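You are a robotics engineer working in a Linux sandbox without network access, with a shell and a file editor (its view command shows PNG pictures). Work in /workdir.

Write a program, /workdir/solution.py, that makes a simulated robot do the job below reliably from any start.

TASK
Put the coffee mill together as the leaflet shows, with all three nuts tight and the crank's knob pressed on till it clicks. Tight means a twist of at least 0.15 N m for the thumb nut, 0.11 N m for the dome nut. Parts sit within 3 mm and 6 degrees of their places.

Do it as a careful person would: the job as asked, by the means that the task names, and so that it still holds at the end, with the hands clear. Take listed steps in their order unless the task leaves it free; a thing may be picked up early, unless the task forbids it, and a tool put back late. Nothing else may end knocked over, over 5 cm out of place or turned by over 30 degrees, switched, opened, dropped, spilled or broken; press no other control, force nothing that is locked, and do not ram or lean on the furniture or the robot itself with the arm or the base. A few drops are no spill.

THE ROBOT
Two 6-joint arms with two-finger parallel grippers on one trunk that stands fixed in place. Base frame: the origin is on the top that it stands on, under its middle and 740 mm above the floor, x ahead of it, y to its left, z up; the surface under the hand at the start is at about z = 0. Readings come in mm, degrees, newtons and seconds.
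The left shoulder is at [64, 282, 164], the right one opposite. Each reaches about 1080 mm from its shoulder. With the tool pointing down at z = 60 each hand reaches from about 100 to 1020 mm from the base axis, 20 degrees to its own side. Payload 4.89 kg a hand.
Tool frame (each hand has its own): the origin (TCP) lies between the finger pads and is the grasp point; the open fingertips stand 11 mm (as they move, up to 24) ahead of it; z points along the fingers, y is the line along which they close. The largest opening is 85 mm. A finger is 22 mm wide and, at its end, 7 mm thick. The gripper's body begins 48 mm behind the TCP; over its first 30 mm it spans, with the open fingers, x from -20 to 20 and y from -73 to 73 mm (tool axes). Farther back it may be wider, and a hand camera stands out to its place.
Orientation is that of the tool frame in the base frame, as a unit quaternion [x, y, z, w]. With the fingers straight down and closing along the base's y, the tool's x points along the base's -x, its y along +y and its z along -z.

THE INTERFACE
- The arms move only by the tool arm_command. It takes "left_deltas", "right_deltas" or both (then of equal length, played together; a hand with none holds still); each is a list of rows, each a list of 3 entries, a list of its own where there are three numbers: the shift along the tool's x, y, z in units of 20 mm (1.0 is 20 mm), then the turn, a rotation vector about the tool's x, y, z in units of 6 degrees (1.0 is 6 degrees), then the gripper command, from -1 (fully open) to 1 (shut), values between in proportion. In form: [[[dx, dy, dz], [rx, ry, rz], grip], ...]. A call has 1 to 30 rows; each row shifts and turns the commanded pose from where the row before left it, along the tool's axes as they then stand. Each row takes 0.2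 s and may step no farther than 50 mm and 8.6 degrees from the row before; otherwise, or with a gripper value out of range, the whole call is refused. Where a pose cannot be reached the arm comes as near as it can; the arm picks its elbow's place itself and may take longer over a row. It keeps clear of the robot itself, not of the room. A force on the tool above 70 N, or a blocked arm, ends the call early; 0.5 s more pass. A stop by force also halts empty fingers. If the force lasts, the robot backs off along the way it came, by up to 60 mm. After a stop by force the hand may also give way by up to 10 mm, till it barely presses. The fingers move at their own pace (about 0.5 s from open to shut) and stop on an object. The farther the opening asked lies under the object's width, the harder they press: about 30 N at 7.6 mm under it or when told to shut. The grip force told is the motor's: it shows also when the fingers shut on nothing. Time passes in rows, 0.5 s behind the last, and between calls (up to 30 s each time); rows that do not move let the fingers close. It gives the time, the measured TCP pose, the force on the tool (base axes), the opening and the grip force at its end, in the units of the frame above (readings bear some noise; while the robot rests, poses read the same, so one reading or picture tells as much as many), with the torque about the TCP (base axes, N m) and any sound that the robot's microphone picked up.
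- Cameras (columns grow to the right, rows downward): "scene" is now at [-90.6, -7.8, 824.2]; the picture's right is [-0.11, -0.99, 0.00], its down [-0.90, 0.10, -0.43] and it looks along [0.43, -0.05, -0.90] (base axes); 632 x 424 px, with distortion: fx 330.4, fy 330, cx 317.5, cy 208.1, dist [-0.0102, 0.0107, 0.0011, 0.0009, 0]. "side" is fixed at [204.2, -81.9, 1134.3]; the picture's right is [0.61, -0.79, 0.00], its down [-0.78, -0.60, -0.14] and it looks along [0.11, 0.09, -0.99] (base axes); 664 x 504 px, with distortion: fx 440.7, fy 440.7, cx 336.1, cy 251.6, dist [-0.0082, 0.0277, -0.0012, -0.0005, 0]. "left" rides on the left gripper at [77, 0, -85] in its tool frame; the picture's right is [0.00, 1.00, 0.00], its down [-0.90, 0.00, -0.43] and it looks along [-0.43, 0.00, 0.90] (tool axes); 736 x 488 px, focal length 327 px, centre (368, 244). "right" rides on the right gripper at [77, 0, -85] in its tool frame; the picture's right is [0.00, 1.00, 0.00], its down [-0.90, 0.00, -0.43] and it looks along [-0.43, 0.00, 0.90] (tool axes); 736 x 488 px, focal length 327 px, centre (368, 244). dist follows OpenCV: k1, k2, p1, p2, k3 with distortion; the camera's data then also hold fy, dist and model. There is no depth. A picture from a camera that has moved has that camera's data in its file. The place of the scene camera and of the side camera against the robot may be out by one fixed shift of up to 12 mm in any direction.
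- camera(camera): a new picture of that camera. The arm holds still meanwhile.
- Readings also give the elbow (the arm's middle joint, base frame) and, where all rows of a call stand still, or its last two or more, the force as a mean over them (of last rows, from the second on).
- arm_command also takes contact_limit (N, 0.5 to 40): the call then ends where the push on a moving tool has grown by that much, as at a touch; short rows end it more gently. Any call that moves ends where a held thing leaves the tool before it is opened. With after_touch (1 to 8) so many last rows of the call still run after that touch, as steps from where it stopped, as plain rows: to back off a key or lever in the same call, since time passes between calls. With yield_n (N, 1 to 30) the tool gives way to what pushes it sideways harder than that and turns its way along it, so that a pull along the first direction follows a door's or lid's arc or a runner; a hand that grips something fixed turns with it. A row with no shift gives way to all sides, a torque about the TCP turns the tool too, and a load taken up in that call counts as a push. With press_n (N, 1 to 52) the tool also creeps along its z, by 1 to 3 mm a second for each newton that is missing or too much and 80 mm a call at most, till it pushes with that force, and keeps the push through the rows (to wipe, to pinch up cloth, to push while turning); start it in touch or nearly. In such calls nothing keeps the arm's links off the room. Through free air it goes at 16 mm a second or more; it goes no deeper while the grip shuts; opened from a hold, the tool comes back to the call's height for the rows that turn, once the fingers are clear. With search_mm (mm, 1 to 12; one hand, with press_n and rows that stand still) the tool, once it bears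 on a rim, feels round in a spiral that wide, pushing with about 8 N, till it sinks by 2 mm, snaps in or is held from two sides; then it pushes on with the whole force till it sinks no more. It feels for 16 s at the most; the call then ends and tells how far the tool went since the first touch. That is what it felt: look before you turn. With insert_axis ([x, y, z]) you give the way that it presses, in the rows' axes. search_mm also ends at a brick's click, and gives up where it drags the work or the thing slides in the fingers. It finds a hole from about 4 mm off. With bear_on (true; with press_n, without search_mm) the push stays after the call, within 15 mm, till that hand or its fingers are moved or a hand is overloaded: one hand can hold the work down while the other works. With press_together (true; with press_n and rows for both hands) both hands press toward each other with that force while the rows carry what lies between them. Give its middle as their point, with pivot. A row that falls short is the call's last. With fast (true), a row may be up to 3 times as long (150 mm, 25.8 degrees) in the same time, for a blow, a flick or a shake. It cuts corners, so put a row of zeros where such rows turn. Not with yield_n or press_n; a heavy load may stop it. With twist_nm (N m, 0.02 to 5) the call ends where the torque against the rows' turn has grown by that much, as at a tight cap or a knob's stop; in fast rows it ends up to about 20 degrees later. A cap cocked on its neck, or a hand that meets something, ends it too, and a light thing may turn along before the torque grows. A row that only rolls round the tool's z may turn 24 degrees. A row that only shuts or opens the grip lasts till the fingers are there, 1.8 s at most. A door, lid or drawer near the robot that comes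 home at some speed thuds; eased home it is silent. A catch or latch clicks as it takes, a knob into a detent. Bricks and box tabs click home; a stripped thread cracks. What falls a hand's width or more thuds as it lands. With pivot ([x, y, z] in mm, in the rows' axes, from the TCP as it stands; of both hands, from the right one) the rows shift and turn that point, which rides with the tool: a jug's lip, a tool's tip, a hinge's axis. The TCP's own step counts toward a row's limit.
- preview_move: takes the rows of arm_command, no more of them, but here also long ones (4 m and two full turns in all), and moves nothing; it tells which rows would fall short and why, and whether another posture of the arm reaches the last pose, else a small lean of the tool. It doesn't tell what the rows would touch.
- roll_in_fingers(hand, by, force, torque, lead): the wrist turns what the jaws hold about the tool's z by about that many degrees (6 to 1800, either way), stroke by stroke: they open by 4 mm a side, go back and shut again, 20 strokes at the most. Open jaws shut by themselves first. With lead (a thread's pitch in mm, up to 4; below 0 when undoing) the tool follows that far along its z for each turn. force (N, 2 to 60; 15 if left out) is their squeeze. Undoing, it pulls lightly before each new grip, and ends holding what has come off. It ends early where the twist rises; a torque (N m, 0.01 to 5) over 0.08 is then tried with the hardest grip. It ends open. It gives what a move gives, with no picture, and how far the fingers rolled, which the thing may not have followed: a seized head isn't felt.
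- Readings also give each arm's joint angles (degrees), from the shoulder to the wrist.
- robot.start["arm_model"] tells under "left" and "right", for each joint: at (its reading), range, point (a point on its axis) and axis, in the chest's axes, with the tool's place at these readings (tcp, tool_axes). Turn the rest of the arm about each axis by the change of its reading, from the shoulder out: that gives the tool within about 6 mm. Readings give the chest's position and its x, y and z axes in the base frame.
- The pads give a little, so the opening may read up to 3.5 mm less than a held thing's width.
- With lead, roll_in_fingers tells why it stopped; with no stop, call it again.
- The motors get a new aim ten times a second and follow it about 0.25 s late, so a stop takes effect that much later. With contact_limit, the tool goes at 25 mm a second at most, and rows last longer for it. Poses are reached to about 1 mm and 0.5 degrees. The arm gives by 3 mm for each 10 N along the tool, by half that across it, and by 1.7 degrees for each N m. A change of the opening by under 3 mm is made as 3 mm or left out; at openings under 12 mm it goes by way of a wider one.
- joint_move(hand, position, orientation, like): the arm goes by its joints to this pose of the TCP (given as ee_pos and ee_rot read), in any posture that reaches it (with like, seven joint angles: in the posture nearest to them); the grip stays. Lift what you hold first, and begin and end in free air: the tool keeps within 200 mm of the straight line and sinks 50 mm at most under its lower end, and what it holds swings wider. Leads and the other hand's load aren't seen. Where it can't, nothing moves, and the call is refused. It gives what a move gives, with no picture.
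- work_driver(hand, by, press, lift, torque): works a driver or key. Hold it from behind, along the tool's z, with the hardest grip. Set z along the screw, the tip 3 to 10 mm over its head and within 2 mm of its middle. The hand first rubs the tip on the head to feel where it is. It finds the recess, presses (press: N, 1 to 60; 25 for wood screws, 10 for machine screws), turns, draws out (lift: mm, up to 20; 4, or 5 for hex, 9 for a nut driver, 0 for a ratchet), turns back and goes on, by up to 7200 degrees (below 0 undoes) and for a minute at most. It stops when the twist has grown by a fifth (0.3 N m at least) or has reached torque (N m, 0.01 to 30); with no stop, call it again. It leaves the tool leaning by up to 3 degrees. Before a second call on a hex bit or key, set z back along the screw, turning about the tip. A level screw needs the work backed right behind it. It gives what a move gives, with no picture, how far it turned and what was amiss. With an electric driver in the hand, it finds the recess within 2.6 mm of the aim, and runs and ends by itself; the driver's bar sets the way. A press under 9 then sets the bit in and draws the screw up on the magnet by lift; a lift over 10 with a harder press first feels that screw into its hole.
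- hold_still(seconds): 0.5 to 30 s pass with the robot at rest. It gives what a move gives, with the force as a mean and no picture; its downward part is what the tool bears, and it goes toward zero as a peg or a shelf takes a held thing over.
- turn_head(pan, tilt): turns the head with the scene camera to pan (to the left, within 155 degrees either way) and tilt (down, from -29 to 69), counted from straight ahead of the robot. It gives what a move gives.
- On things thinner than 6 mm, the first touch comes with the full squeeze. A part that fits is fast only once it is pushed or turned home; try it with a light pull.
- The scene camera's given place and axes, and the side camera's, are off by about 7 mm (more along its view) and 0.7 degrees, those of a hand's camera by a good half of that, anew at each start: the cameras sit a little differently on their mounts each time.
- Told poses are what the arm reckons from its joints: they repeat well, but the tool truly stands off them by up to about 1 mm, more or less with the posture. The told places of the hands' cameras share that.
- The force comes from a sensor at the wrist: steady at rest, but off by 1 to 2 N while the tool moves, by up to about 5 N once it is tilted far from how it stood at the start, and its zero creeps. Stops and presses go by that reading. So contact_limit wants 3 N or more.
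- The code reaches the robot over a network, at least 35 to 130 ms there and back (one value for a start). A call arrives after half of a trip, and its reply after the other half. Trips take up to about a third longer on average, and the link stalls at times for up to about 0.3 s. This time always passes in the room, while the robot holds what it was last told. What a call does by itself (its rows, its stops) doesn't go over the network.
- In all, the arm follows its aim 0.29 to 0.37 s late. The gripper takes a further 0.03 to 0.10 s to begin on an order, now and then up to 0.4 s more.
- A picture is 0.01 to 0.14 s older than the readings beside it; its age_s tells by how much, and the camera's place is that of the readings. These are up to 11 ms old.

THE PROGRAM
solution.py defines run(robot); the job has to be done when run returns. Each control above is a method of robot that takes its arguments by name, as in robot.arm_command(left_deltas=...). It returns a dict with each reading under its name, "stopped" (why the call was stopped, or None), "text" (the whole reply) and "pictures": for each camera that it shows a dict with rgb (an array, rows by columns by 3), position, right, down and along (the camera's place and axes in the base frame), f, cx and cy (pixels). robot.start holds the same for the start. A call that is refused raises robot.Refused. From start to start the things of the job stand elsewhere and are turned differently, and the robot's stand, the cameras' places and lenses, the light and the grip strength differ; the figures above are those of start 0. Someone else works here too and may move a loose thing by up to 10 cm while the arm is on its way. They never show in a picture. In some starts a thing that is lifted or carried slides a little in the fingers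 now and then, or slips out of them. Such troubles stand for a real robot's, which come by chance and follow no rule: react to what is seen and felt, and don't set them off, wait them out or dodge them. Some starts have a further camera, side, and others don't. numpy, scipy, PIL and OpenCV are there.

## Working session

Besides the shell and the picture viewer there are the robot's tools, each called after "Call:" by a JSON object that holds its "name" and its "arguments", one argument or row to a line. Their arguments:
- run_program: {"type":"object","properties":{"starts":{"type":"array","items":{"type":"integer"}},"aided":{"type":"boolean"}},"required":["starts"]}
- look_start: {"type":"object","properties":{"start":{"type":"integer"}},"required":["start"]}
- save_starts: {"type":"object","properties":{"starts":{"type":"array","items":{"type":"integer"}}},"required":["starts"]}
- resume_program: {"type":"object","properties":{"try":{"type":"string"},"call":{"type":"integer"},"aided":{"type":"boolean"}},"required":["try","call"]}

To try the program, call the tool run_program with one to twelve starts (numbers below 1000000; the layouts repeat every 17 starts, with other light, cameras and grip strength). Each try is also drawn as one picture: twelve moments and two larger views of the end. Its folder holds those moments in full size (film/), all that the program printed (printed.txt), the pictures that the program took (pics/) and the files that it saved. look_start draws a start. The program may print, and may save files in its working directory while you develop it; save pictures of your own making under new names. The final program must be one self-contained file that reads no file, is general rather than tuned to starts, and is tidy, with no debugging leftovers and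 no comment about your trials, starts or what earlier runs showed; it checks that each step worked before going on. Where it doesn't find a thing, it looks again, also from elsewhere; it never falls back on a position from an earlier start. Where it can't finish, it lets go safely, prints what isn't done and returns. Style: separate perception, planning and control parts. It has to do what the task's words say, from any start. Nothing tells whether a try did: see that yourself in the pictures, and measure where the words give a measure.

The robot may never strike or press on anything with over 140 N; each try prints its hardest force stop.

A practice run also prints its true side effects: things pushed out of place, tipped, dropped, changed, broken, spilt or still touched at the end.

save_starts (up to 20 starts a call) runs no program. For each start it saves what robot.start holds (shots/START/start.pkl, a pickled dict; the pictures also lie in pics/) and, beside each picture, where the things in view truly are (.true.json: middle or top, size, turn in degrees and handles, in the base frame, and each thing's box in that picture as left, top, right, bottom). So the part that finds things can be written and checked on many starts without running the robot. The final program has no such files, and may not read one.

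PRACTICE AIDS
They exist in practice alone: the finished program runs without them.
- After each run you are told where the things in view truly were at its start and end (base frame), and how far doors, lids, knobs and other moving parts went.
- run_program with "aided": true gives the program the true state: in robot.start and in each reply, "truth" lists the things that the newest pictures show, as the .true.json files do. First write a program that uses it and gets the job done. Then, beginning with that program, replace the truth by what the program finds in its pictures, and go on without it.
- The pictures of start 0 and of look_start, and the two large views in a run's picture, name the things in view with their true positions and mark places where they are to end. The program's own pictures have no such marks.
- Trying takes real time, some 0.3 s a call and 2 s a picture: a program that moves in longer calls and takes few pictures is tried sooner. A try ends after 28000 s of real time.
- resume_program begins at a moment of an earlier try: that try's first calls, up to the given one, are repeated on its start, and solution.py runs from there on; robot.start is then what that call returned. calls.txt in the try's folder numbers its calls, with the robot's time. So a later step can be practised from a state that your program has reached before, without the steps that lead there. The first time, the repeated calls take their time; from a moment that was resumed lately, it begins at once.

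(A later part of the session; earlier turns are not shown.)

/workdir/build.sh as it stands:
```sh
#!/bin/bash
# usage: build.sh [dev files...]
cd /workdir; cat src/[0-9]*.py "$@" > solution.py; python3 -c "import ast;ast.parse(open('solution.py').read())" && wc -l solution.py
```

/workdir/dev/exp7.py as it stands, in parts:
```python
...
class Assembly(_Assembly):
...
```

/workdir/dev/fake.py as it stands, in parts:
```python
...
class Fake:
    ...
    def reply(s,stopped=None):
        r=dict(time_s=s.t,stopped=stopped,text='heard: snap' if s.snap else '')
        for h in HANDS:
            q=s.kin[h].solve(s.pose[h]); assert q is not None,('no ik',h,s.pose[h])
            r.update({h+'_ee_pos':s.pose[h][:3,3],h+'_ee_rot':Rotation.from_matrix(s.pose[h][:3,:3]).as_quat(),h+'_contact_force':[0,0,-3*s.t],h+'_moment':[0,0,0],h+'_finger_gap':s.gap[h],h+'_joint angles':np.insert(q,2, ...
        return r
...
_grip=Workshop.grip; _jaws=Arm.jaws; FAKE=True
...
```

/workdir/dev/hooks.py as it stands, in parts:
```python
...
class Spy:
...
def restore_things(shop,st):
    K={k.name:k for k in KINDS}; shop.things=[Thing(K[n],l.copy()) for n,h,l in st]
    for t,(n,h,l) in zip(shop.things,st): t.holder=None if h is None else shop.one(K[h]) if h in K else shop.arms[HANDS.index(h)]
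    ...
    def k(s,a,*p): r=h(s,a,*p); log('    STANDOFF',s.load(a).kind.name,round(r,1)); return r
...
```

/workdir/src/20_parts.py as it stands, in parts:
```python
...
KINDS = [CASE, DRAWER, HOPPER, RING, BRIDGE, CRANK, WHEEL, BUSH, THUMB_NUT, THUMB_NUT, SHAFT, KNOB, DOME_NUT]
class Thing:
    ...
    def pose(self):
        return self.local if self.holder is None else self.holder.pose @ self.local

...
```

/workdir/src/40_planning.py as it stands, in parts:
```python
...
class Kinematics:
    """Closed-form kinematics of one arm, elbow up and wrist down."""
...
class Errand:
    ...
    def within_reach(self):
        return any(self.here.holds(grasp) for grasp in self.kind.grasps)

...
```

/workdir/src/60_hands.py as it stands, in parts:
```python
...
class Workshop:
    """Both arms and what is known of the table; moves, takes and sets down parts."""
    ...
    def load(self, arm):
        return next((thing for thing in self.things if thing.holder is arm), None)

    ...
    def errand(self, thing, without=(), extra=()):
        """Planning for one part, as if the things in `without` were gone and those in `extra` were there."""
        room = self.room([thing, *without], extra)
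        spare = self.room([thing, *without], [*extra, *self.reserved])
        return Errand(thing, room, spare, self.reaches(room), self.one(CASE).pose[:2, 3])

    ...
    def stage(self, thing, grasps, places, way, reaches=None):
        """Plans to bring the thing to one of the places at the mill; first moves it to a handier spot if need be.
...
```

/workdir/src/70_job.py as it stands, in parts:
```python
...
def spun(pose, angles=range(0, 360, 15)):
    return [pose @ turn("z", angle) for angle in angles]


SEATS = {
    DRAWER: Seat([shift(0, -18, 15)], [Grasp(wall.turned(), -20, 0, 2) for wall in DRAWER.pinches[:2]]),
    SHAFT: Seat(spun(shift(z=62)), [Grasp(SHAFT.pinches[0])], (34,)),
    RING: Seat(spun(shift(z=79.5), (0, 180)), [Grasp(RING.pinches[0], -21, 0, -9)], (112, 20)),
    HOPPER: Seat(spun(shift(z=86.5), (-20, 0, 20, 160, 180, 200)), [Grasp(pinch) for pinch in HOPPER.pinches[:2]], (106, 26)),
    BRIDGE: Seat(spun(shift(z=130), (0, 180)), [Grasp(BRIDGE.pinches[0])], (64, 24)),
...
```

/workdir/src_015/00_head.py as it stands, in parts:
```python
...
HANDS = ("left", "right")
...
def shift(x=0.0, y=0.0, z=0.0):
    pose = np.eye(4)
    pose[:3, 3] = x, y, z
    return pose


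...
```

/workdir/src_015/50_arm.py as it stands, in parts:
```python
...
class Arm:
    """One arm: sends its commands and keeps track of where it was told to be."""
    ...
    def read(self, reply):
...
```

```bash
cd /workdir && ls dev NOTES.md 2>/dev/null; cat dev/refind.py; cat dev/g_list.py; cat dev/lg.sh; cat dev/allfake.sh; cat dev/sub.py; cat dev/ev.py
```

```text
NOTES.md

dev:
allfake.sh
common.py
ctl0.py
dome_fit.py
dome_fit2.py
ev.py
evc.py
evz.py
exp1.py
exp2.py
exp3.py
exp4.py
exp5.py
exp6.py
exp7.py
exp8.py
fake.py
fit_caps.py
fit_caps2.py
g_list.py
g_truth.py
hooks.py
kin0.py
layouts.py
lg.sh
m_case.py
m_f.py
m_parts.py
m_rise.py
m_shaft.py
meas.py
refind.py
slides.py
sub.py
sv.py
test_kin.py
# refind.py kindprefix run:start:firstcall:n  -> redo Overview.find on n pictures from a call on; crops of best candidates
__name__='m'
exec(open('dev/sv.py').read())
def limbs_for(e,st):
    start=pickle.load(open(f'shots/{int(st)%17}/start.pkl','rb')); caps=[MAST]
    for h,tool in zip(HANDS,e['tools']):
        k=Kinematics(start,h); q=k.solve(tool)
        if q is not None: caps.append(k.links(q)[:6 if h==e['hand'] else None])
    return Limbs(np.vstack(caps))
def setup(prefix,a):
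    run,st,c,n=a.split(':'); ev=load_events(run,st); E=[e for k,e in ev.items() if k>=int(c)][:int(n)]; P=[]
    for e in E: p=picture(e); p.limbs=limbs_for(e,st); P.append(p)
    kind=[k for k in KINDS if k.name.startswith(prefix)][0]; items=placed(E[0],'before'); tool=np.mean([p.tool[:2,3] for p in P],0)
    me=min((Q for k,Q,h in items if k is kind),key=lambda Q:np.linalg.norm(Q[:2,3]-tool)); known=[Thing(k,Q) for k,Q,h in items if Q is not me and h not in HANDS]
    T=[t for e in E for t in e['truth'] or [] if NAMES.get(t['name']) is kind]; T=min(T,key=lambda t:np.linalg.norm(me[:2,3]-t['centre'][:2])) if T else None
    return kind,P,me,known,T
if sys.argv[0].endswith('refind.py'):
    W=[]; _w=Overview.weigh
    def weigh(o,*a): r=_w(o,*a); W.append(r); return r
    Overview.weigh=weigh; rows=[]
    for a in sys.argv[2:]:
        kind,P,me,known,T=setup(sys.argv[1],a); W.clear(); c=me[:2,3]; t0=time.time()
        r=Overview(P,c-170,c+170).find(kind,known,kind.rests_toward(me)[-1]); print(a,'truth',T and (T['centre'],T['tilt']),'t %.1f'%(time.time()-t0)); shown=[]
        for s,Q in sorted(W,key=lambda w:-w[0]):
            mid=apply(Q,kind.solid.middle)
            if len(shown)<3 and all(np.linalg.norm(mid-m)>15 for m in shown):
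                shown.append(mid); print('  %.2f'%s,mid.round(),'tilt %.0f'%np.degrees(np.arccos(np.clip(Q[2,2],-1,1))),'<' if Q is r else ''); tiles=[]
                for p in P[:3]:
                    c0=p.pixels(mid); R=int(2.2*kind.solid.radius*p.focal/max(50,apply(inverse(p.pose),mid)[2])); im=cv2.resize(cv2.getRectSubPix(p.rgb,(2*R,2*R),tuple(map(float,c0))),(170,170),interpolation=cv2.INTER_CUBIC)
                    for q in p.pixels(apply(Q,Sighting(p,kind.solid,Q,[(t.kind.solid,t.pose) for t in known]).points))[::2]: cv2.circle(im,tuple(np.round((q-c0+R)*85/R).astype(int)),1,(0,255,0),-1)
                    tiles.append(im)
                rows.append(np.hstack(tiles))
        rows+=[rows[0]*0]*(-len(rows)%3)
    Image.fromarray(np.vstack([np.hstack(rows[i:i+3]) for i in range(0,len(rows),3)])).save('v/e.png')
import time,collections
exec(open('solution.py').read())
for k in dict.fromkeys(KINDS):
    t=time.time(); G=k.grasps; out=[]
    for i,j in itertools.combinations_with_replacement(range(len(k.rests)),2):
        ok=[g for g in G if all(any(g.suits(r@s) for s in k.spins[::12]) for r in (k.rests[i],k.rests[j]))]
        out.append(f'{i}{j}:{len(ok)}'+(f'/{max(g.touch for g in ok):.0f}' if ok else ''))
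    print(k.name,len(G),'%.1fs'%(time.time()-t),*out)
#!/bin/bash
# lg.sh run start from to : compact log
grep -vE "camera|Traceback|File |\^\^|~~|^    [a-z]" runs/$1_start$2/log.txt | awk -v a=$3 -v b=$4 '{n=substr($1,2)+0; if(n>=a&&n<=b) print}' | sed -e "s/ M ([^)]*)//; s/ True//; s/-0.00/0/g; s/0.00/0/g; s/.contact_limit./cl/; s/stopped in row/ROW/; s/(right hand)//; s/(left hand)//; s/the force on the tool changed by as much.*/touch/; s/arm_ //; s/ | *$//" | cut -c1-${5:-190}
#!/bin/bash
cd /workdir; export OMP_NUM_THREADS=1
K=2 timeout 570 python3 dev/fake.py 9 10 11 12 13 14 15 16 > /tmp/o2.txt 2>&1 &
timeout 570 python3 dev/fake.py 0 1 2 3 4 5 6 7 8 > /tmp/o1.txt 2>&1; wait; cat /tmp/o1.txt /tmp/o2.txt | sed 's/The coffee mill is put together./ok/' | tr '\n' ' ' | sed -E 's/   cpu [0-9]+ /&\n/g; s/(t [0-9]+)\.[0-9]+/\1/g'
def sub(f,a,b,n=1):
    s=open(f).read(); assert s.count(a)>=1,(f,a); assert n!=1 or s.count(a)==1,(f,a,s.count(a)); open(f,'w').write(s.replace(a,b))
# ev.py run start call[:kinds] ... -> v/e.png ; overlays of the program's belief after each look
exec(open('dev/common.py').read())
K={k.name:k for k in KINDS}
class Near(dict):
    def __missing__(s,k): return s[min(s,key=lambda c:abs(c-k))]
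def load_events(run,st):
    D=f'runs/{run}_start{st}'; ev=pickle.load(open(D+'/events.pkl','rb'))
    files=sorted(f for f in glob.glob(D+'/pics/*.png') if not os.path.basename(f).startswith('000') and ('left' in f or 'right' in f))
    files=files[-len(ev):]
    for e,f in zip(ev,files): e['file']=f
    return Near({e['call']:e for e in ev})
def picture(e):
    m=Mount(); m.error=e['mount']; return loadpic(e['file'],m,e['gap'])
def placed(e,which='after'):
    st=e[which]; p=picture(e); tools=dict(zip(HANDS,e['tools'])); tools[e['hand']]=p.tool
    cs=[(h,l) for n,h,l in st if n=='case']; case=None if not cs else cs[0][1] if cs[0][0] is None else tools[cs[0][0]]@cs[0][1]
    tools['case']=case; tools.update({'crank':case@l for n,h,l in st if n=='crank' and h=='case'})
    return [(K[n],l if h is None else tools[h]@l,h) for n,h,l in st]
def draw(p,items,scale=2,crop=None,color=(0,255,0),every=2):
    im=cv2.resize(p.rgb,None,fx=scale,fy=scale,interpolation=cv2.INTER_CUBIC)[...,::-1].copy()
    for k,(S,P) in enumerate(items):
        s=Sighting(p,S,P,items[:k]+items[k+1:])
        if len(s.points):
            for u in ((p.pixels(apply(P,s.points))+0.5)*scale-0.5)[::every]: cv2.circle(im,(int(round(u[0])),int(round(u[1]))),1,color,-1)
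    if crop: x,y,w,h=[int(c*scale) for c in crop]; im=im[y:y+h,x:x+w]
    return im
if __name__=='__main__':
    ims=[]; crop=eval(os.environ.get('CROP','None')); W,H=(736,488) if crop is None else (int(crop[2]*600/crop[3]),600) if len(sys.argv)<5 else (int(crop[2]*450/crop[3]),450)
    for a in sys.argv[1:]:
        run,st,c=a.split(':')[:3]; e=load_events(run,st)[int(c)]; p=picture(e)
        im=draw(p,[] if a.endswith(':n') else [(k.solid,P) for k,P,h in placed(e,'before' if a.endswith(':b') else 'after')],3 if crop else 2,crop)
        cv2.putText(im,a,(10,40),0,1.2,(0,255,255),2); ims.append(im)
    sheet(ims,min(len(ims),int(os.environ.get('COLS',2))),W,H,'v/e.png')
```

```bash
cd /workdir && for s in 100 101 102 103; do echo "== $s"; grep -E "DROP|ERECT|REFOUND|NOT FOUND|GIVE UP|LIE" runs/016_start$s/log.txt | cut -c1-190; done
```

```text
== 100
[43 141s] DROP TROUBLE dome nut the dome nut is no longer in its place belief (64 -215 10) tilt 0 truth (152 -216 10) tilt 0
[54 165s]     LIE dome nut up 1.00 sup 0.70 n 217
[54 165s] REFOUND dome nut belief (153 -215 10) tilt 0 truth (152 -216 10) tilt 0
[63 183s] DROP thumb nut h 213 lean 0
[73 204s]     LIE thumb nut up 1.00 sup 0.81 n 305
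[73 204s] DROPPED thumb nut belief (338 9 7) tilt 0 truth (338 8 7) tilt 0
[81 220s] DROP ring burr h 164 lean 40
[91 243s]     LIE ring burr up -1.00 sup 0.48 n 484
[91 243s] DROPPED ring burr belief (357 -158 10) tilt 180 truth (357 -159 10) tilt 180
[91 243s] DROP TROUBLE ring burr no hand can get at the ring burr belief (357 -158 10) tilt 180 truth (357 -159 10) tilt 180
[101 276s] DROP knob h 157 lean 0
[111 300s]     LIE knob up 0.18 sup 0.55 n 363
[111 300s] DROPPED knob belief (468 -165 15) tilt 79 truth (467 -164 15) tilt 78
[111 300s] DROP TROUBLE knob no hand can get at the knob belief (468 -165 15) tilt 79 truth (467 -164 15) tilt 78
[120 329s] DROP dome nut h 183 lean 0
[131 353s]     LIE dome nut up 1.00 sup 0.79 n 219
[131 353s] DROPPED dome nut belief (280 -32 10) tilt 0 truth (280 -32 10) tilt 0
[140 369s] DROP thumb nut h 118 lean 40
[150 390s]     LIE thumb nut up -0.00 sup 0.53 n 380
[150 390s] DROPPED thumb nut belief (369 96 12) tilt 90 truth (369 96 11) tilt 90
[165 421s]     LIE thumb nut up 1.00 sup 0.83 n 305
[165 421s] ERECTED thumb nut belief (355 100 7) tilt 0 truth (355 100 7) tilt 0
[174 445s] DROP bush h 101 lean 0
[184 466s]     LIE bush up 1.00 sup 0.83 n 377
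[184 466s] DROPPED bush belief (285 27 4) tilt 0 truth (285 27 5) tilt 0
[192 482s] DROP setting wheel h 201 lean -40
[202 500s]     LIE setting wheel up 1.00 sup 0.70 n 346
[202 500s] DROPPED setting wheel belief (454 -59 4) tilt 0 truth (454 -58 4) tilt 0
[211 520s] DROP burr shaft h 163 lean 25
[221 542s]     LIE burr shaft up -0.12 sup 0.51 n 616
[221 542s] DROPPED burr shaft belief (147 -18 10) tilt 97 truth (147 -18 10) tilt 96
[235 572s]     LIE burr shaft up -0.12 sup 0.62 n 594
[249 606s]     LIE burr shaft up 1.00 sup 0.71 n 679
[249 606s] ERECTED burr shaft belief (381 175 58) tilt 0 truth (380 176 58) tilt 0
[258 624s] DROP bridge h 114 lean 0
[264 635s] DROPPED bridge belief (424 329 4) tilt 0 truth (425 329 5) tilt 0
[272 657s] DROP crank h 131 lean -40
[278 667s] DROPPED crank belief (473 419 13) tilt 0 truth (475 426 11) tilt 90
[287 687s] DROP hopper h 140 lean 40
[295 706s] DROPPED hopper belief (460 -291 20) tilt 0 truth (460 -291 20) tilt 0
[303 724s] DROP drawer h 97 lean 0
[310 741s] DROPPED drawer belief (187 148 22) tilt 0 truth (187 148 23) tilt 0
== 101
[49 156s] DROP dome nut h 216 lean 40
[60 182s]     LIE dome nut up 1.00 sup 0.77 n 219
[60 182s] DROPPED dome nut belief (230 -279 10) tilt 0 truth (230 -279 10) tilt 0
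[68 200s] DROP thumb nut h 184 lean 0
[78 221s]     LIE thumb nut up 1.00 sup 0.77 n 308
[78 221s] DROPPED thumb nut belief (339 179 7) tilt 0 truth (339 178 7) tilt 0
[87 239s] DROP ring burr h 165 lean 40
[98 263s]     LIE ring burr up -1.00 sup 0.51 n 567
[98 263s] DROPPED ring burr belief (193 -381 10) tilt 180 truth (194 -380 10) tilt 180
[112 298s]     LIE ring burr up -0.00 sup 0.78 n 570
[127 332s]     LIE ring burr up 1.00 sup 0.79 n 712
[127 332s] ERECTED ring burr belief (331 -275 10) tilt 0 truth (331 -275 10) tilt 0
[135 354s] DROP knob h 99 lean 0
[145 375s]     LIE knob up 0.18 sup 0.50 n 320
[145 375s] DROPPED knob belief (386 -223 15) tilt 80 truth (385 -223 15) tilt 78
[160 407s]     LIE knob up 1.00 sup 0.61 n 363
[160 407s] ERECTED knob belief (431 -275 21) tilt 0 truth (430 -275 21) tilt 0
[168 426s] DROP dome nut h 149 lean 0
[178 449s]     LIE dome nut up 0.03 sup 0.67 n 217
[178 449s] DROPPED dome nut belief (425 -416 13) tilt 88 truth (425 -416 12) tilt 87
[191 481s]     LIE dome nut up 0.03 sup 0.56 n 297
[205 514s]     LIE dome nut up 1.00 sup 0.81 n 218
[205 514s] ERECTED dome nut belief (405 -350 10) tilt 0 truth (405 -350 10) tilt 0
[214 533s] DROP thumb nut h 133 lean 25
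[224 555s]     LIE thumb nut up -1.00 sup 0.76 n 455
[224 555s] DROPPED thumb nut belief (250 -249 7) tilt 180 truth (249 -249 7) tilt 180
[296 739s] DROP TROUBLE thumb nut no hand can bring the thumb nut to its place belief (250 -249 7) tilt 180 truth (249 -249 7) tilt 180
[305 759s] DROP bush h 126 lean -40
[318 796s]     LIE bush up 1.00 sup 0.84 n 379
[318 796s] DROPPED bush belief (397 277 4) tilt 0 truth (397 277 5) tilt 180
[327 816s] DROP setting wheel h 168 lean 0
[337 836s]     LIE setting wheel up 1.00 sup 0.72 n 346
[337 836s] DROPPED setting wheel belief (331 -411 4) tilt 0 truth (331 -411 4) tilt 180
[345 856s] DROP burr shaft h 194 lean 0
[355 880s]     LIE burr shaft up 1.00 sup 0.65 n 670
[355 880s] DROPPED burr shaft belief (423 34 58) tilt 0 truth (423 33 58) tilt 0
[355 880s] DROP no plan bridge
[364 898s] DROP crank h 96 lean 0
[370 908s] DROPPED crank belief (281 186 13) tilt 0 truth (281 184 13) tilt 0
[378 926s] DROP hopper h 168 lean 25
[437 1066s] DROP TROUBLE hopper the hopper is nowhere to be seen belief (405 -148 19) tilt 0 truth (371 4 30) tilt 174
[495 1216s] NOT FOUND hopper
[504 1250s] DROP drawer h 93 lean 0
[510 1262s] DROPPED drawer belief (507 382 22) tilt 0 truth (508 381 23) tilt 0
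== 102
[49 148s] DROP dome nut h 168 lean 0
[59 170s]     LIE dome nut up 0.03 sup 0.43 n 354
[59 170s] DROPPED dome nut belief (381 -189 13) tilt 88 truth (380 -188 12) tilt 90
[74 209s]     LIE dome nut up 1.00 sup 0.70 n 217
[74 209s] ERECTED dome nut belief (381 -248 10) tilt 0 truth (381 -249 10) tilt 0
[83 228s] DROP thumb nut h 131 lean 0
[93 248s]     LIE thumb nut up -1.00 sup 0.78 n 452
[93 248s] DROPPED thumb nut belief (370 273 7) tilt 180 truth (370 272 7) tilt 180
[165 414s] DROP TROUBLE thumb nut no hand can bring the thumb nut to its place belief (370 273 7) tilt 180 truth (370 272 7) tilt 180
[171 427s] DROP TROUBLE ring burr the right arm has no clear way to [ 459. -405.  170.] belief (193 -398 10) tilt 0 truth (193 -398 10) tilt 0
[184 463s] DROP knob h 144 lean 40
[194 484s]     LIE knob up 0.18 sup 0.56 n 387
[194 484s] DROPPED knob belief (429 -152 15) tilt 79 truth (428 -151 15) tilt 80
[209 515s]     LIE knob up 1.00 sup 0.53 n 365
[209 515s] ERECTED knob belief (331 -175 21) tilt 0 truth (330 -174 21) tilt 0
[217 530s] DROP dome nut h 102 lean 25
[227 554s]     LIE dome nut up 0.03 sup 0.47 n 280
[227 554s] DROPPED dome nut belief (357 -142 13) tilt 88 truth (357 -141 12) tilt 89
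[242 587s]     LIE dome nut up 1.00 sup 0.53 n 216
[242 587s] ERECTED dome nut belief (381 75 10) tilt 0 truth (380 76 10) tilt 0
[251 605s] DROP thumb nut h 205 lean 0
[262 629s]     LIE thumb nut up 1.00 sup 0.62 n 307
[262 629s] DROPPED thumb nut belief (289 134 7) tilt 0 truth (288 135 7) tilt 0
[271 646s] DROP bush h 124 lean 0
[281 669s]     LIE bush up 1.00 sup 0.90 n 377
[281 669s] DROPPED bush belief (315 242 4) tilt 0 truth (314 243 5) tilt 0
[290 689s] DROP setting wheel h 173 lean 25
[300 710s]     LIE setting wheel up 1.00 sup 0.72 n 348
[300 710s] DROPPED setting wheel belief (350 -247 4) tilt 0 truth (350 -247 4) tilt 0
[308 728s] DROP burr shaft h 92 lean 0
[318 749s]     LIE burr shaft up 1.00 sup 0.68 n 676
[318 749s] DROPPED burr shaft belief (347 -393 58) tilt 0 truth (347 -394 58) tilt 0
[328 776s] DROP bridge h 195 lean 0
[338 807s] DROPPED bridge belief (386 299 5) tilt 0 truth (386 299 5) tilt 0
[346 827s] DROP crank h 99 lean 25
[352 837s] DROPPED crank belief (357 196 13) tilt 0 truth (356 197 13) tilt 0
[360 855s] DROP hopper h 158 lean 25
[423 1000s] DROP TROUBLE hopper the hopper is nowhere to be seen belief (230 -173 19) tilt 0 truth (364 -244 20) tilt 180
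[430 1026s] REFOUND hopper belief (344 -245 20) tilt 0 truth (364 -244 20) tilt 180
[439 1057s] DROP drawer h 173 lean 0
[445 1066s] DROPPED drawer belief (509 423 22) tilt 0 truth (508 423 23) tilt 0
== 103
[49 151s] DROP dome nut h 110 lean 25
[60 172s]     LIE dome nut up -0.28 sup 0.43 n 293
[60 172s] DROPPED dome nut belief (311 -238 12) tilt 106 truth (311 -239 12) tilt 141
[75 209s]     LIE dome nut up 1.00 sup 0.54 n 217
[75 209s] ERECTED dome nut belief (407 -290 10) tilt 0 truth (411 -288 10) tilt 180
[84 228s] DROP thumb nut h 112 lean 0
[94 248s]     LIE thumb nut up 1.00 sup 0.81 n 305
[94 248s] DROPPED thumb nut belief (363 230 7) tilt 0 truth (363 230 7) tilt 0
[103 269s] DROP ring burr h 92 lean -40
[114 291s]     LIE ring burr up 1.00 sup 0.79 n 715
[114 291s] DROPPED ring burr belief (521 -203 10) tilt 0 truth (521 -203 10) tilt 0
[122 310s] DROP knob h 213 lean 40
[132 332s]     LIE knob up 0.18 sup 0.60 n 381
[132 332s] DROPPED knob belief (306 -350 15) tilt 79 truth (306 -350 15) tilt 79
[145 360s]     LIE knob up 0.18 sup 0.51 n 379
[158 390s]     LIE knob up 1.00 sup 0.58 n 369
[158 390s] ERECTED knob belief (357 -350 21) tilt 0 truth (357 -350 21) tilt 0
[166 406s] DROP dome nut h 219 lean 0
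[176 429s]     LIE dome nut up 0.03 sup 0.48 n 213
[176 429s] DROPPED dome nut belief (423 -308 13) tilt 88 truth (422 -310 10) tilt 180
[190 462s]     LIE dome nut up 0.03 sup 0.48 n 214
[194 482s] DROP TROUBLE dome nut the dome nut is no longer in its place belief (431 -209 13) tilt 88 truth (430 -205 10) tilt 180
[207 509s]     LIE dome nut up 1.00 sup 0.44 n 214
[207 509s] REFOUND dome nut belief (299 -147 10) tilt 0 truth (430 -205 10) tilt 180
[216 527s] DROP thumb nut h 131 lean 0
[227 554s]     LIE thumb nut up 1.00 sup 0.76 n 309
[227 554s] DROPPED thumb nut belief (396 230 7) tilt 0 truth (396 230 7) tilt 0
[236 572s] DROP bush h 143 lean -40
[246 597s]     LIE bush up 1.00 sup 0.83 n 379
[246 597s] DROPPED bush belief (490 -41 4) tilt 0 truth (490 -42 5) tilt 0
[255 616s] DROP setting wheel h 219 lean -25
[265 639s]     LIE setting wheel up 1.00 sup 0.72 n 348
[265 639s] DROPPED setting wheel belief (379 -206 4) tilt 0 truth (380 -206 4) tilt 180
[273 656s] DROP burr shaft h 140 lean 25
[283 680s]     LIE burr shaft up -0.12 sup 0.33 n 503
[283 680s] DROPPED burr shaft belief (337 -196 10) tilt 97 truth unseen
[297 720s]     LIE burr shaft up -0.12 sup 0.65 n 597
[311 754s]     LIE burr shaft up 1.00 sup 0.72 n 670
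[311 754s] ERECTED burr shaft belief (306 -250 58) tilt 0 truth unseen
[320 773s] DROP bridge h 142 lean 0
[326 787s] DROPPED bridge belief (176 136 5) tilt 0 truth unseen
[335 813s] DROP crank h 150 lean 0
[341 823s] DROPPED crank belief (324 195 13) tilt 0 truth unseen
[349 842s] DROP hopper h 110 lean 0
[357 863s] DROPPED hopper belief (422 -260 20) tilt 0 truth unseen
[365 882s] DROP drawer h 211 lean 0
[371 892s] DROPPED drawer belief (369 74 22) tilt 0 truth unseen
```

```bash
cd /workdir && cat dev/common.py | head -40; cat dev/fake.py | head -80; cat dev/sv.py | head -20
```

```text
import sys,pickle,json,glob,time,os
exec(open('dev/meas.py').read())
for f in sorted(glob.glob('src/[1-4]*.py')):
    if '10_' not in f: exec(compile(open(f).read(),f,'exec'))
from PIL import Image
def loadpic(png,mount,gap=85.2):
    d=json.load(open(png[:-4]+'.json')); d['rgb']=np.array(Image.open(png).convert('RGB')); return Picture(d,mount,gap)
def truth(st):
    T={}
    for f in glob.glob(f'shots/{st%17}/pics/*.true.json'):
        for t in json.load(open(f))['things']: T[(t['name'],tuple(t['centre']))]=t
    return list(T.values())
# kinematic stand-in for the robot: checks planning and control flow offline
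import pickle,sys,time,os
exec(compile(open('/workdir/solution.py').read(),'solution.py','exec'))
import glob,json
def truth_of(st):
    T={}
    for f in glob.glob(f'/workdir/shots/{st%17}/pics/*.true.json'):
        for t in json.load(open(f))['things']: T[(t['name'],tuple(t['centre']))]=t
    T=list(T.values())
    if st==10: T.append(dict(name='setting wheel',centre=[270,-330,4],yaw=0,tilt=0))
    if st==7: [t for t in T if t['name']=='burr shaft'][0]['yaw']=2
    if st==15: T.append(dict(name='crank knob',centre=[250,-400,15],yaw=10,tilt=80))
    return T
class Fake:
    Refused=RuntimeError
    def __init__(s,st):
        s.start=pickle.load(open(f'/workdir/shots/{st}/start.pkl','rb')); s.start['truth']=truth_of(st); s.t=0; s.width={}; s.spins=0; s.snap=False; s.gap={h:85.2 for h in HANDS}; s.pose={}; s.kin={h:Kinematics(s.start,h) for h in HANDS}
        for h in HANDS: s.pose[h]=shift(*s.start[h+'_ee_pos']); s.pose[h][:3,:3]=Rotation.from_quat(s.start[h+'_ee_rot']).as_matrix()
    def reply(s,stopped=None):
        r=dict(time_s=s.t,stopped=stopped,text='heard: snap' if s.snap else '')
        for h in HANDS:
            q=s.kin[h].solve(s.pose[h]); assert q is not None,('no ik',h,s.pose[h])
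            r.update({h+'_ee_pos':s.pose[h][:3,3],h+'_ee_rot':Rotation.from_matrix(s.pose[h][:3,:3]).as_quat(),h+'_contact_force':[0,0,-3*s.t],h+'_moment':[0,0,0],h+'_finger_gap':s.gap[h],h+'_joint angles':np.insert(q,2,0)})
        return r
    def arm_command(s,**kw):
        for h in HANDS:
            rows=kw.get(h+'_deltas',[]); assert len(rows)<=30
            for d,r,g in rows:
                assert np.linalg.norm(d)*20<=50 and np.linalg.norm(r)*6<=(24 if abs(r[0])+abs(r[1])+np.linalg.norm(d)<1e-6 else 8.6) and -1<=g<=1,(d,r,g)
                s.pose[h]=s.pose[h]@twist(np.r_[np.array(d)*20,np.array(r)*6]); s.t+=0.2/(1+('left_deltas' in kw and 'right_deltas' in kw)); s.gap[h]=(1-g)*42.5
                assert s.kin[h].solve(s.pose[h]) is not None,('no ik on way',h,s.pose[h])
                if g==1 and s.width.get(h): s.gap[h]=s.width[h]
                if g<1 and (1-g)*42.5>s.width.get(h,0)+15: s.width[h]=0
        s.snap=kw.get('press_n',0)>20; s.t+=0.75; s.spins+='twist_nm' in kw; return s.reply('twist' if 'twist_nm' in kw and s.spins%6==0 else None)
    def hold_still(s,**kw): return s.reply()
    def roll_in_fingers(s,hand,**kw): s.t+=30; s.gap[hand]+=8; return {**s.reply(),'text':'torque asked'}
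    def camera(s,camera):
        C=s.pose[camera]@Gripper.CAMERA; s.t+=0.65
        return dict(pictures={camera:dict(rgb=np.zeros((488,736,3),np.uint8),f=327.2,cx=368,cy=244,position=C[:3,3],right=C[:3,0],down=C[:3,1],along=C[:3,2])})
def fixed_from_truth(truth,things):
    mask=np.zeros(Room.CHART.shape,np.uint8); x,y=np.moveaxis(Room.CHART.places,-1,0)
    for t in truth:
        if t['name'] in NAMES or t['size'][0]>600 or t['size'][1]>600: continue
        P=flat_pose(*t['centre'][:2],t['yaw']); q=apply(inverse(P),np.dstack([Room.CHART.places,np.zeros(Room.CHART.shape)]))
        mask|=(abs(q[...,0])<t['size'][0]/2)&(abs(q[...,1])<t['size'][1]/2)
    mask|=(abs(y)>540)&(x>290)
    return 1.0-mask,np.ones(mask.shape)
def fake_run(st):
    global bare_share,lintel_contrast
    r=Fake(st); Dev.calls=0; Dev.events=[]; open('log.txt','a').write(f'=========== {st}\n'); true=from_truth(r.start['truth']); rng=np.random.default_rng(st)
    def grip(s,arm,thing,grasp,*a): r.next=grasp.width; return _grip(s,arm,thing,grasp,*a)
    def jaws(a,o):
        if o==0: r.width[a.hand]=r.next
        return _jaws(a,o)
    Arm.jaws=jaws
    def find(o,kind,known,rest,fitted=()):
        if len(Dev.shop.things)==13: return next(t.pose for t in Dev.shop.things if t.kind is kind and t not in known)
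        return [t.pose for t in true if t.kind is kind][sum(t.kind is kind for t in known)]
    def spot(s,t,p,within=0): return not(within==12 and rng.random()<float(os.environ.get('LOST',0)))
    def bare_share(p,things,chart):
        share,views=fixed_from_truth(r.start['truth'],things)
        for t in true[:]:
            if not any(k.kind is t.kind for k in things): share[chart.cells(apply(t.pose,t.kind.solid.skin))]=0
        return share,views
    lintel_contrast=lambda p,pose:log('   SIDE',round(yaw_of(pose))) or 0.3*(abs(wrap(yaw_of(pose)-yaw_of(Dev.shop.one(CASE).pose)))<90)
    Overview.find=find; Workshop.spot=spot; Workshop.grip=grip; t0=time.time(); print(st,end=' '); run(r); print('   cpu',round(time.time()-t0))
_grip=Workshop.grip; _jaws=Arm.jaws; FAKE=True
Workshop.gauge_carried=lambda s,*a,**k:None; Workshop.gauge_gripped=lambda s,*a,**k:None
def _rate(m): m.support=m.share=0.7; return m
Match.scan=lambda m,*a,**k:m; Match.refine=lambda m,*a,**k:m; Match.rate=_rate
square_angle=lambda pose,*a:float(int(pose[0,3]*77)%90-45)
_st=Assembly.standoff; Assembly.standoff=lambda s,*a:_st(s,*a)+6
calibrate_on_fingers=lambda p:None; calibrate_on_solid=lambda p,s,pose,o:pose
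checkpoint=lambda *a:None
likeliest_lie=lambda kind,place,*a:type("M",(),dict(support=0))
_feel=Arm.feel
Arm.feel=lambda a,*p,**k:_feel(a,*p,**k) and not(a.opening==0 and a.gap==0 and k.get('force')==4.0)
if __name__=='__main__':
    D='/tmp/fk'+os.environ.get('K',''); os.makedirs(D,exist_ok=True); os.chdir(D); open('log.txt','w')
    for st in (map(int,sys.argv[1:]) if sys.argv[1:] else range(17)): fake_run(st)
# survey data of a run: pictures with limbs, truth poses
__name__='m'
exec(open('dev/ev.py').read())
exec(open('dev/hooks.py').read().split('class Dev')[0]); _h=open('dev/hooks.py').read(); exec(_h[_h.index('def from_truth'):_h.index('def _wrap_plan')])
MAST=np.array([[0,0,0,0,0,20,48],[-45,0,80,45,0,80,36],[-5,0,108,-100,0,825,30.]])
def survey_data(run,st,n=10,calibrated=True):
    E=list(load_events(run,st).values()); start=pickle.load(open(f'shots/{st%17}/start.pkl','rb'))
    kin={h:Kinematics(start,h) for h in HANDS}; mounts={h:Mount() for h in HANDS}; P=[]
    for e in E[:n+6]:
        p=loadpic(e['file'],mounts[e['hand']],e['gap']); tools=dict(zip(HANDS,e['tools'])); tools[e['hand']]=p.tool; p.hand=e['hand']
        caps=[MAST]
        for h in HANDS:
            q=kin[h].solve(tools[h]); caps.append(kin[h].links(q)[:6 if h==e['hand'] else None])
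        p.limbs=Limbs(np.vstack(caps)); P.append(p)
    for h in HANDS:
        if calibrated: mounts[h].error=[e['mount'] for e in E[:n+6] if e['hand']==h][-1]
        else: calibrate_on_fingers([p for p in P[:n] if p.hand==h])
    T={}
    for e in E[:n+6]:
        for t in e['truth'] or []:
```

```bash
cd /workdir && python3 dev/ev.py 016:100:89 016:100:91 016:100:109 016:100:111
```

```text
(no output)
```

View /workdir/v/e.png

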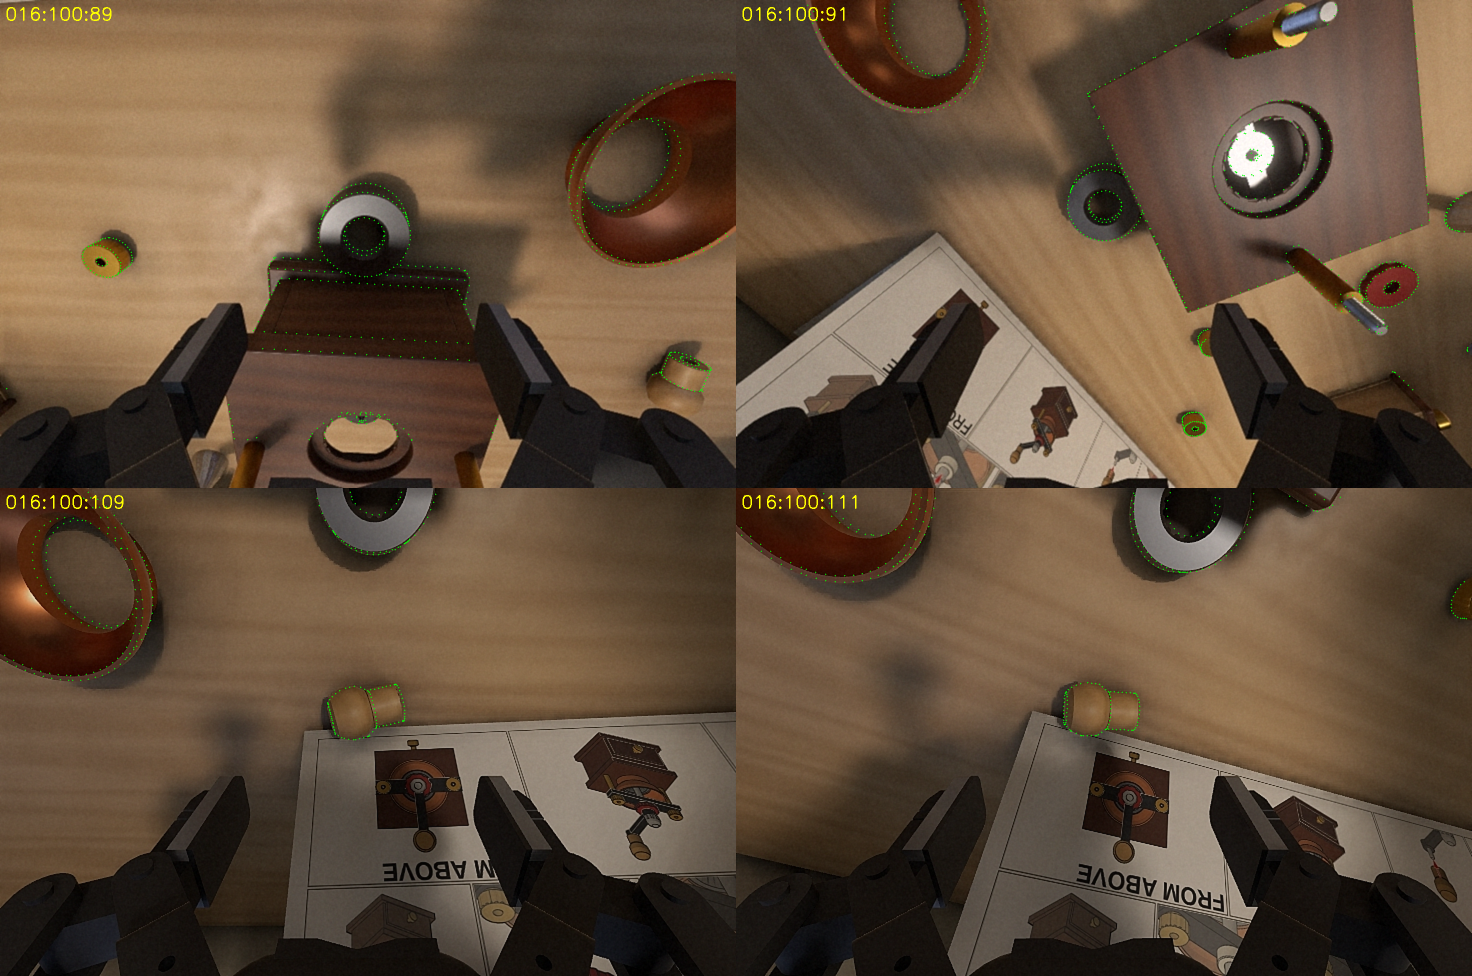

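```bash
cd /workdir && cat > dev/replan.py <<'EOF'
# replan.py kindprefix run:start:call -> runs stage() on the fake robot from the believed state after that look
import sys; __name__='m'
exec(open('/workdir/dev/fake.py').read())
def shop_at(run,st,call):
    D=f'/workdir/runs/{run}_start{st}'; ev=pickle.load(open(D+'/events.pkl','rb')); e=min(ev,key=lambda e:abs(e['call']-int(call)))
    d=pickle.load(open(D+'/ck_parts.pkl','rb')); r=Fake(int(st)%17); r.start.update(d['model']); r.kin={h:Kinematics(r.start,h) for h in HANDS}
    for h,t in zip(HANDS,e['tools']): r.pose[h]=t
    r.start.update(r.reply()); s=Assembly(r); restore_things(s,e['after']); s.fixed=cv2.imdecode(d['fixed'],-1).astype(np.float32); s.depth=d['depth']
    for a,(aim,o,m,pk) in zip(s.arms,d['arms']): a.parking=pk
    def grip(s,arm,thing,grasp,*a): r.next=grasp.width; return _grip(s,arm,thing,grasp,*a)
    def jaws(a,o):
        if o==0: r.width[a.hand]=r.next
        return _jaws(a,o)
    Arm.jaws=jaws; Workshop.grip=grip; Workshop.spot=lambda *a,**k:True
    return s,e
if sys.argv[0].endswith('replan.py'):
    os.makedirs('/tmp/fk3',exist_ok=True); os.chdir('/tmp/fk3')
    for a in sys.argv[1:]:
        open('log.txt','w'); pre,*a=a.split(':'); s,e=shop_at(*a); kind=[k for k in KINDS if k.name.startswith(pre)][0]
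        t=min((t for t in s.things if t.kind is kind),key=lambda t:t.pose[2,2]); t0=time.time()
        print('==',kind.name,a,t.pose[:3,3].round(),'up %.2f'%t.pose[2,2],'reach',s.errand(t).within_reach())
        try: s.stage(t,SEATS[kind].grasps,[(p,0.0) for p in spun(shift(330,0,200))],[(0,0,20)]); print('ok')
        except StepFailed as x: print('FAILED',x)
        print(''.join(l[:150]+'\n'*(len(l)>150) for l in open('log.txt') if 'TAKE' in l or 'DRAG' in l),'t %.0f'%(time.time()-t0))
EOF
./build.sh dev/hooks.py dev/exp7.py; cat dev/exp7.py | head -30; python3 dev/replan.py ring:016:100:91 knob:016:100:111 thumb:016:101:224 thumb:016:102:93
```

```text
2415 solution.py
_Assembly=Assembly
class Assembly(_Assembly):
    ONLY=None
    def __init__(s,robot): super().__init__(robot if isinstance(robot,Spy) else Spy(robot)); Dev.shop=s
    def steps(s):
        def wrapped(name,f):
            def g():
                try: f()
                except StepFailed as e: log('TROUBLE',e); raise
                except Exception: log(traceback.format_exc()); raise
                flush(); checkpoint(s,name.split()[-1 if 'nut' not in name else 2]+('2' if 'check' in name or 'turn' in name else ''))
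            return name,g
        return [wrapped(*p) for p in (s.ONLY(s) if s.ONLY else super().steps())]
    def recover(s):
        log('RECOVER')
        try: super().recover()
        except StepFailed as e: log('TROUBLE in recovery',e); raise
        except Exception: log(traceback.format_exc()); raise
    def let_go(s): super().let_go(); flush(); print('t',Dev.t,'calls',Dev.calls,'cpu',round(time.process_time()-Dev.cpu))
_find=Overview.find; _weigh=Overview.weigh
def find(o,kind,*a):
    Dev.w=[]; r=_find(o,kind,*a)
    mine=[w for w,p in Dev.w if p is r]; rest=[w for w,p in Dev.w if r is None or np.linalg.norm(apply(p,kind.solid.middle)-apply(r,kind.solid.middle))>25]
    log('    FIND',kind.name,None if r is None else fmt(r[:3,3],0)+f' yaw {tool_yaw(r):.0f} up {r[2,2]:.1f}',fmt(mine,2),'next %.2f'%max(rest+[0]),len(Dev.w)); return r
def weigh(o,*a): r=_weigh(o,*a); Dev.w.append(r); return r
Overview.find=find; Overview.weigh=weigh
_lc=lintel_contrast
def lintel_contrast(p,pose): r=_lc(p,pose); log('    LINTEL yaw %.0f'%yaw_of(pose),'%.3f'%r); return r
== ring burr ['016', '100', '91'] [ 357. -158.   20.] up -1.00 reach True
ok
[0 0s] TAKE ring burr right cost 15.0 lean 156 touch 9.9 yaw 0>45 from (357 -158 20) to (405 -75 20) cpu 13
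[13 25s] TAKE ring burr right cost 11.2 lean 128 touch 11.5 yaw -75>-90 from (405 -75 20) to (405 -66 27) cpu 20
[27 54s] TAKE ring burr right cost 6.1 lean 34 touch 13.8 yaw -90>-90 from (405 -66 27) to (405 -75 0) cpu 24
 t 24
== knob ['016', '100', '111'] [ 464. -145.   11.] up 0.18 reach False
FAILED no hand can get at the knob
 t 4
== thumb nut ['016', '101', '224'] [ 250. -249.   14.] up -1.00 reach True
ok
[41 84s] TAKE thumb nut right cost 12.7 lean -135 touch 3.7 yaw -60>-30 from (250 -249 14) to (261 -204 12) cpu 38
[55 27s] TAKE thumb nut right cost 6.3 lean -45 touch 5.5 yaw -30>-30 from (261 -204 12) to (255 -200 0) cpu 41
 t 11
== thumb nut ['016', '102', '93'] [370. 273.  14.] up -1.00 reach True
ok
[69 57s] TAKE thumb nut left cost 12.6 lean 135 touch 3.7 yaw -75>-90 from (370 273 14) to (380 207 12) cpu 50
[83 34s] TAKE thumb nut left cost 5.2 lean 45 touch 5.5 yaw -90>-105 from (380 207 12) to (380 175 0) cpu 53
 t 10
```

```bash
cd /workdir; grep -h -E "TROUBLE" runs/01[2345]_*/log.txt | cut -c1-140 | sed 's/^\[[^]]*\] //' | sort | uniq -c | sort -rn | head -50
```

```text
      8 TROUBLE the dome nut has slid in the fingers
      7 TROUBLE the burr shaft is not free: the fingers met something on their way down
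      3 TROUBLE the dome nut slipped out of the fingers
      2 TROUBLE the thumb nut has slid in the fingers
      2 TROUBLE the case is no longer in its place
      1 TROUBLE the thumb nut slipped out of the fingers
      1 TROUBLE the thumb nut is no longer in its place
      1 TROUBLE the right arm stopped on its way: it fell short
      1 TROUBLE the right arm has no clear way to [233. -92. 220.]
      1 TROUBLE the left arm stopped on its way: it fell short
      1 TROUBLE the dome nut is not as it seemed: the fingers closed to 19.9 mm on it
      1 TROUBLE the dome nut does not catch on its thread
      1 TROUBLE the case slipped out of the fingers
      1 TROUBLE the bridge is not as it seemed: the fingers closed to 0.0 mm on it
      1 TROUBLE in recovery the dome nut slipped out of the fingers
```

```bash
cd /workdir && for f in runs/0*/log.txt; do grep -n -B4 "slipped out" $f | grep -E "TAKE|slipped|arm_" | cut -c1-150 | sed "s|^|$(dirname $f|cut -d/ -f2) |"; done | head -60
```

```text
012_start13 141:    raise Lost(f"the {load.kind.name} slipped out of the fingers")
012_start13 142:<run_path>.Lost: the bridge slipped out of the fingers
013_start1 214-[138 333s] arm_ r 1  pos (355.5 331.4 26.7) F (0.6 0.5 0.2) M (-0.08 0.05 0.00) gap 22.3 | 
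013_start1 217-[140 335s] arm_ r 15  pos (384.0 221.6 125.3) F (0.5 0.2 -0.5) M (-0.04 0.09 0.00) gap 0.0 | stopped in row 6 (right hand): the held thing left th
013_start1 218:[140 335s] TROUBLE the thumb nut slipped out of the fingers
013_start12 236:    raise Lost(load, "slipped out of the fingers")
013_start12 237:<run_path>.Lost: the thumb nut slipped out of the fingers
015_start29 96-[65 181s] arm_ l 1  pos (376.6 -61.0 93.3) F (-1.2 -0.1 0.3) M (0.12 -0.47 0.07) gap 47.5 | 
015_start29 99-[67 183s] arm_ l 17  pos (367.9 -29.7 117.6) F (-0.2 -0.3 -0.2) M (0.08 -0.05 -0.01) gap 0.0 | stopped in row 5 (left hand): the held thing left th
015_start29 100:[67 183s] TROUBLE the case slipped out of the fingers
015_start38 443-[292 767s] arm_ l 1  pos (356.3 74.9 26.4) F (0.5 0.4 0.4) M (-0.05 0.09 0.05) gap 24.9 | 
015_start38 446-[294 769s] arm_ l 13  pos (326.0 -9.6 147.0) F (0.7 -0.5 -0.5) M (0.08 0.10 0.03) gap 0.0 | stopped in row 5 (left hand): the held thing left the 
015_start38 447:[294 769s] TROUBLE the dome nut slipped out of the fingers
015_start38 472-[310 804s] arm_ l 30  pos (444.6 406.2 369.8) F (0.4 0.2 0.1) M (-0.01 0.06 0.03) gap 0.0 | heard: thud / stopped in row 26 (left hand): the held 
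015_start38 473:[310 804s] TROUBLE the dome nut slipped out of the fingers
015_start38 535-[354 905s] arm_ l 30  pos (458.8 224.7 335.8) F (0.5 0.5 -0.2) M (-0.04 0.06 0.05) gap 0.0 | heard: thud / stopped in row 17 (left hand): the held
015_start38 536:[354 905s] TROUBLE the dome nut slipped out of the fingers
015_start38 657-[433 1120s] arm_ l 7 {'contact_limit': 5.0} pos (248.8 -80.0 218.3) F (0.9 0.0 -1.2) M (0.03 0.13 0.03) gap 24.9 | 
015_start38 660-[434 1123s] arm_ l 30  pos (432.6 128.4 291.6) F (-0.1 0.0 -0.1) M (0.03 -0.01 0.05) gap 0.0 | heard: thud / stopped in row 14 (left hand): the he
015_start38 661:[434 1123s] TROUBLE in recovery the dome nut slipped out of the fingers
```

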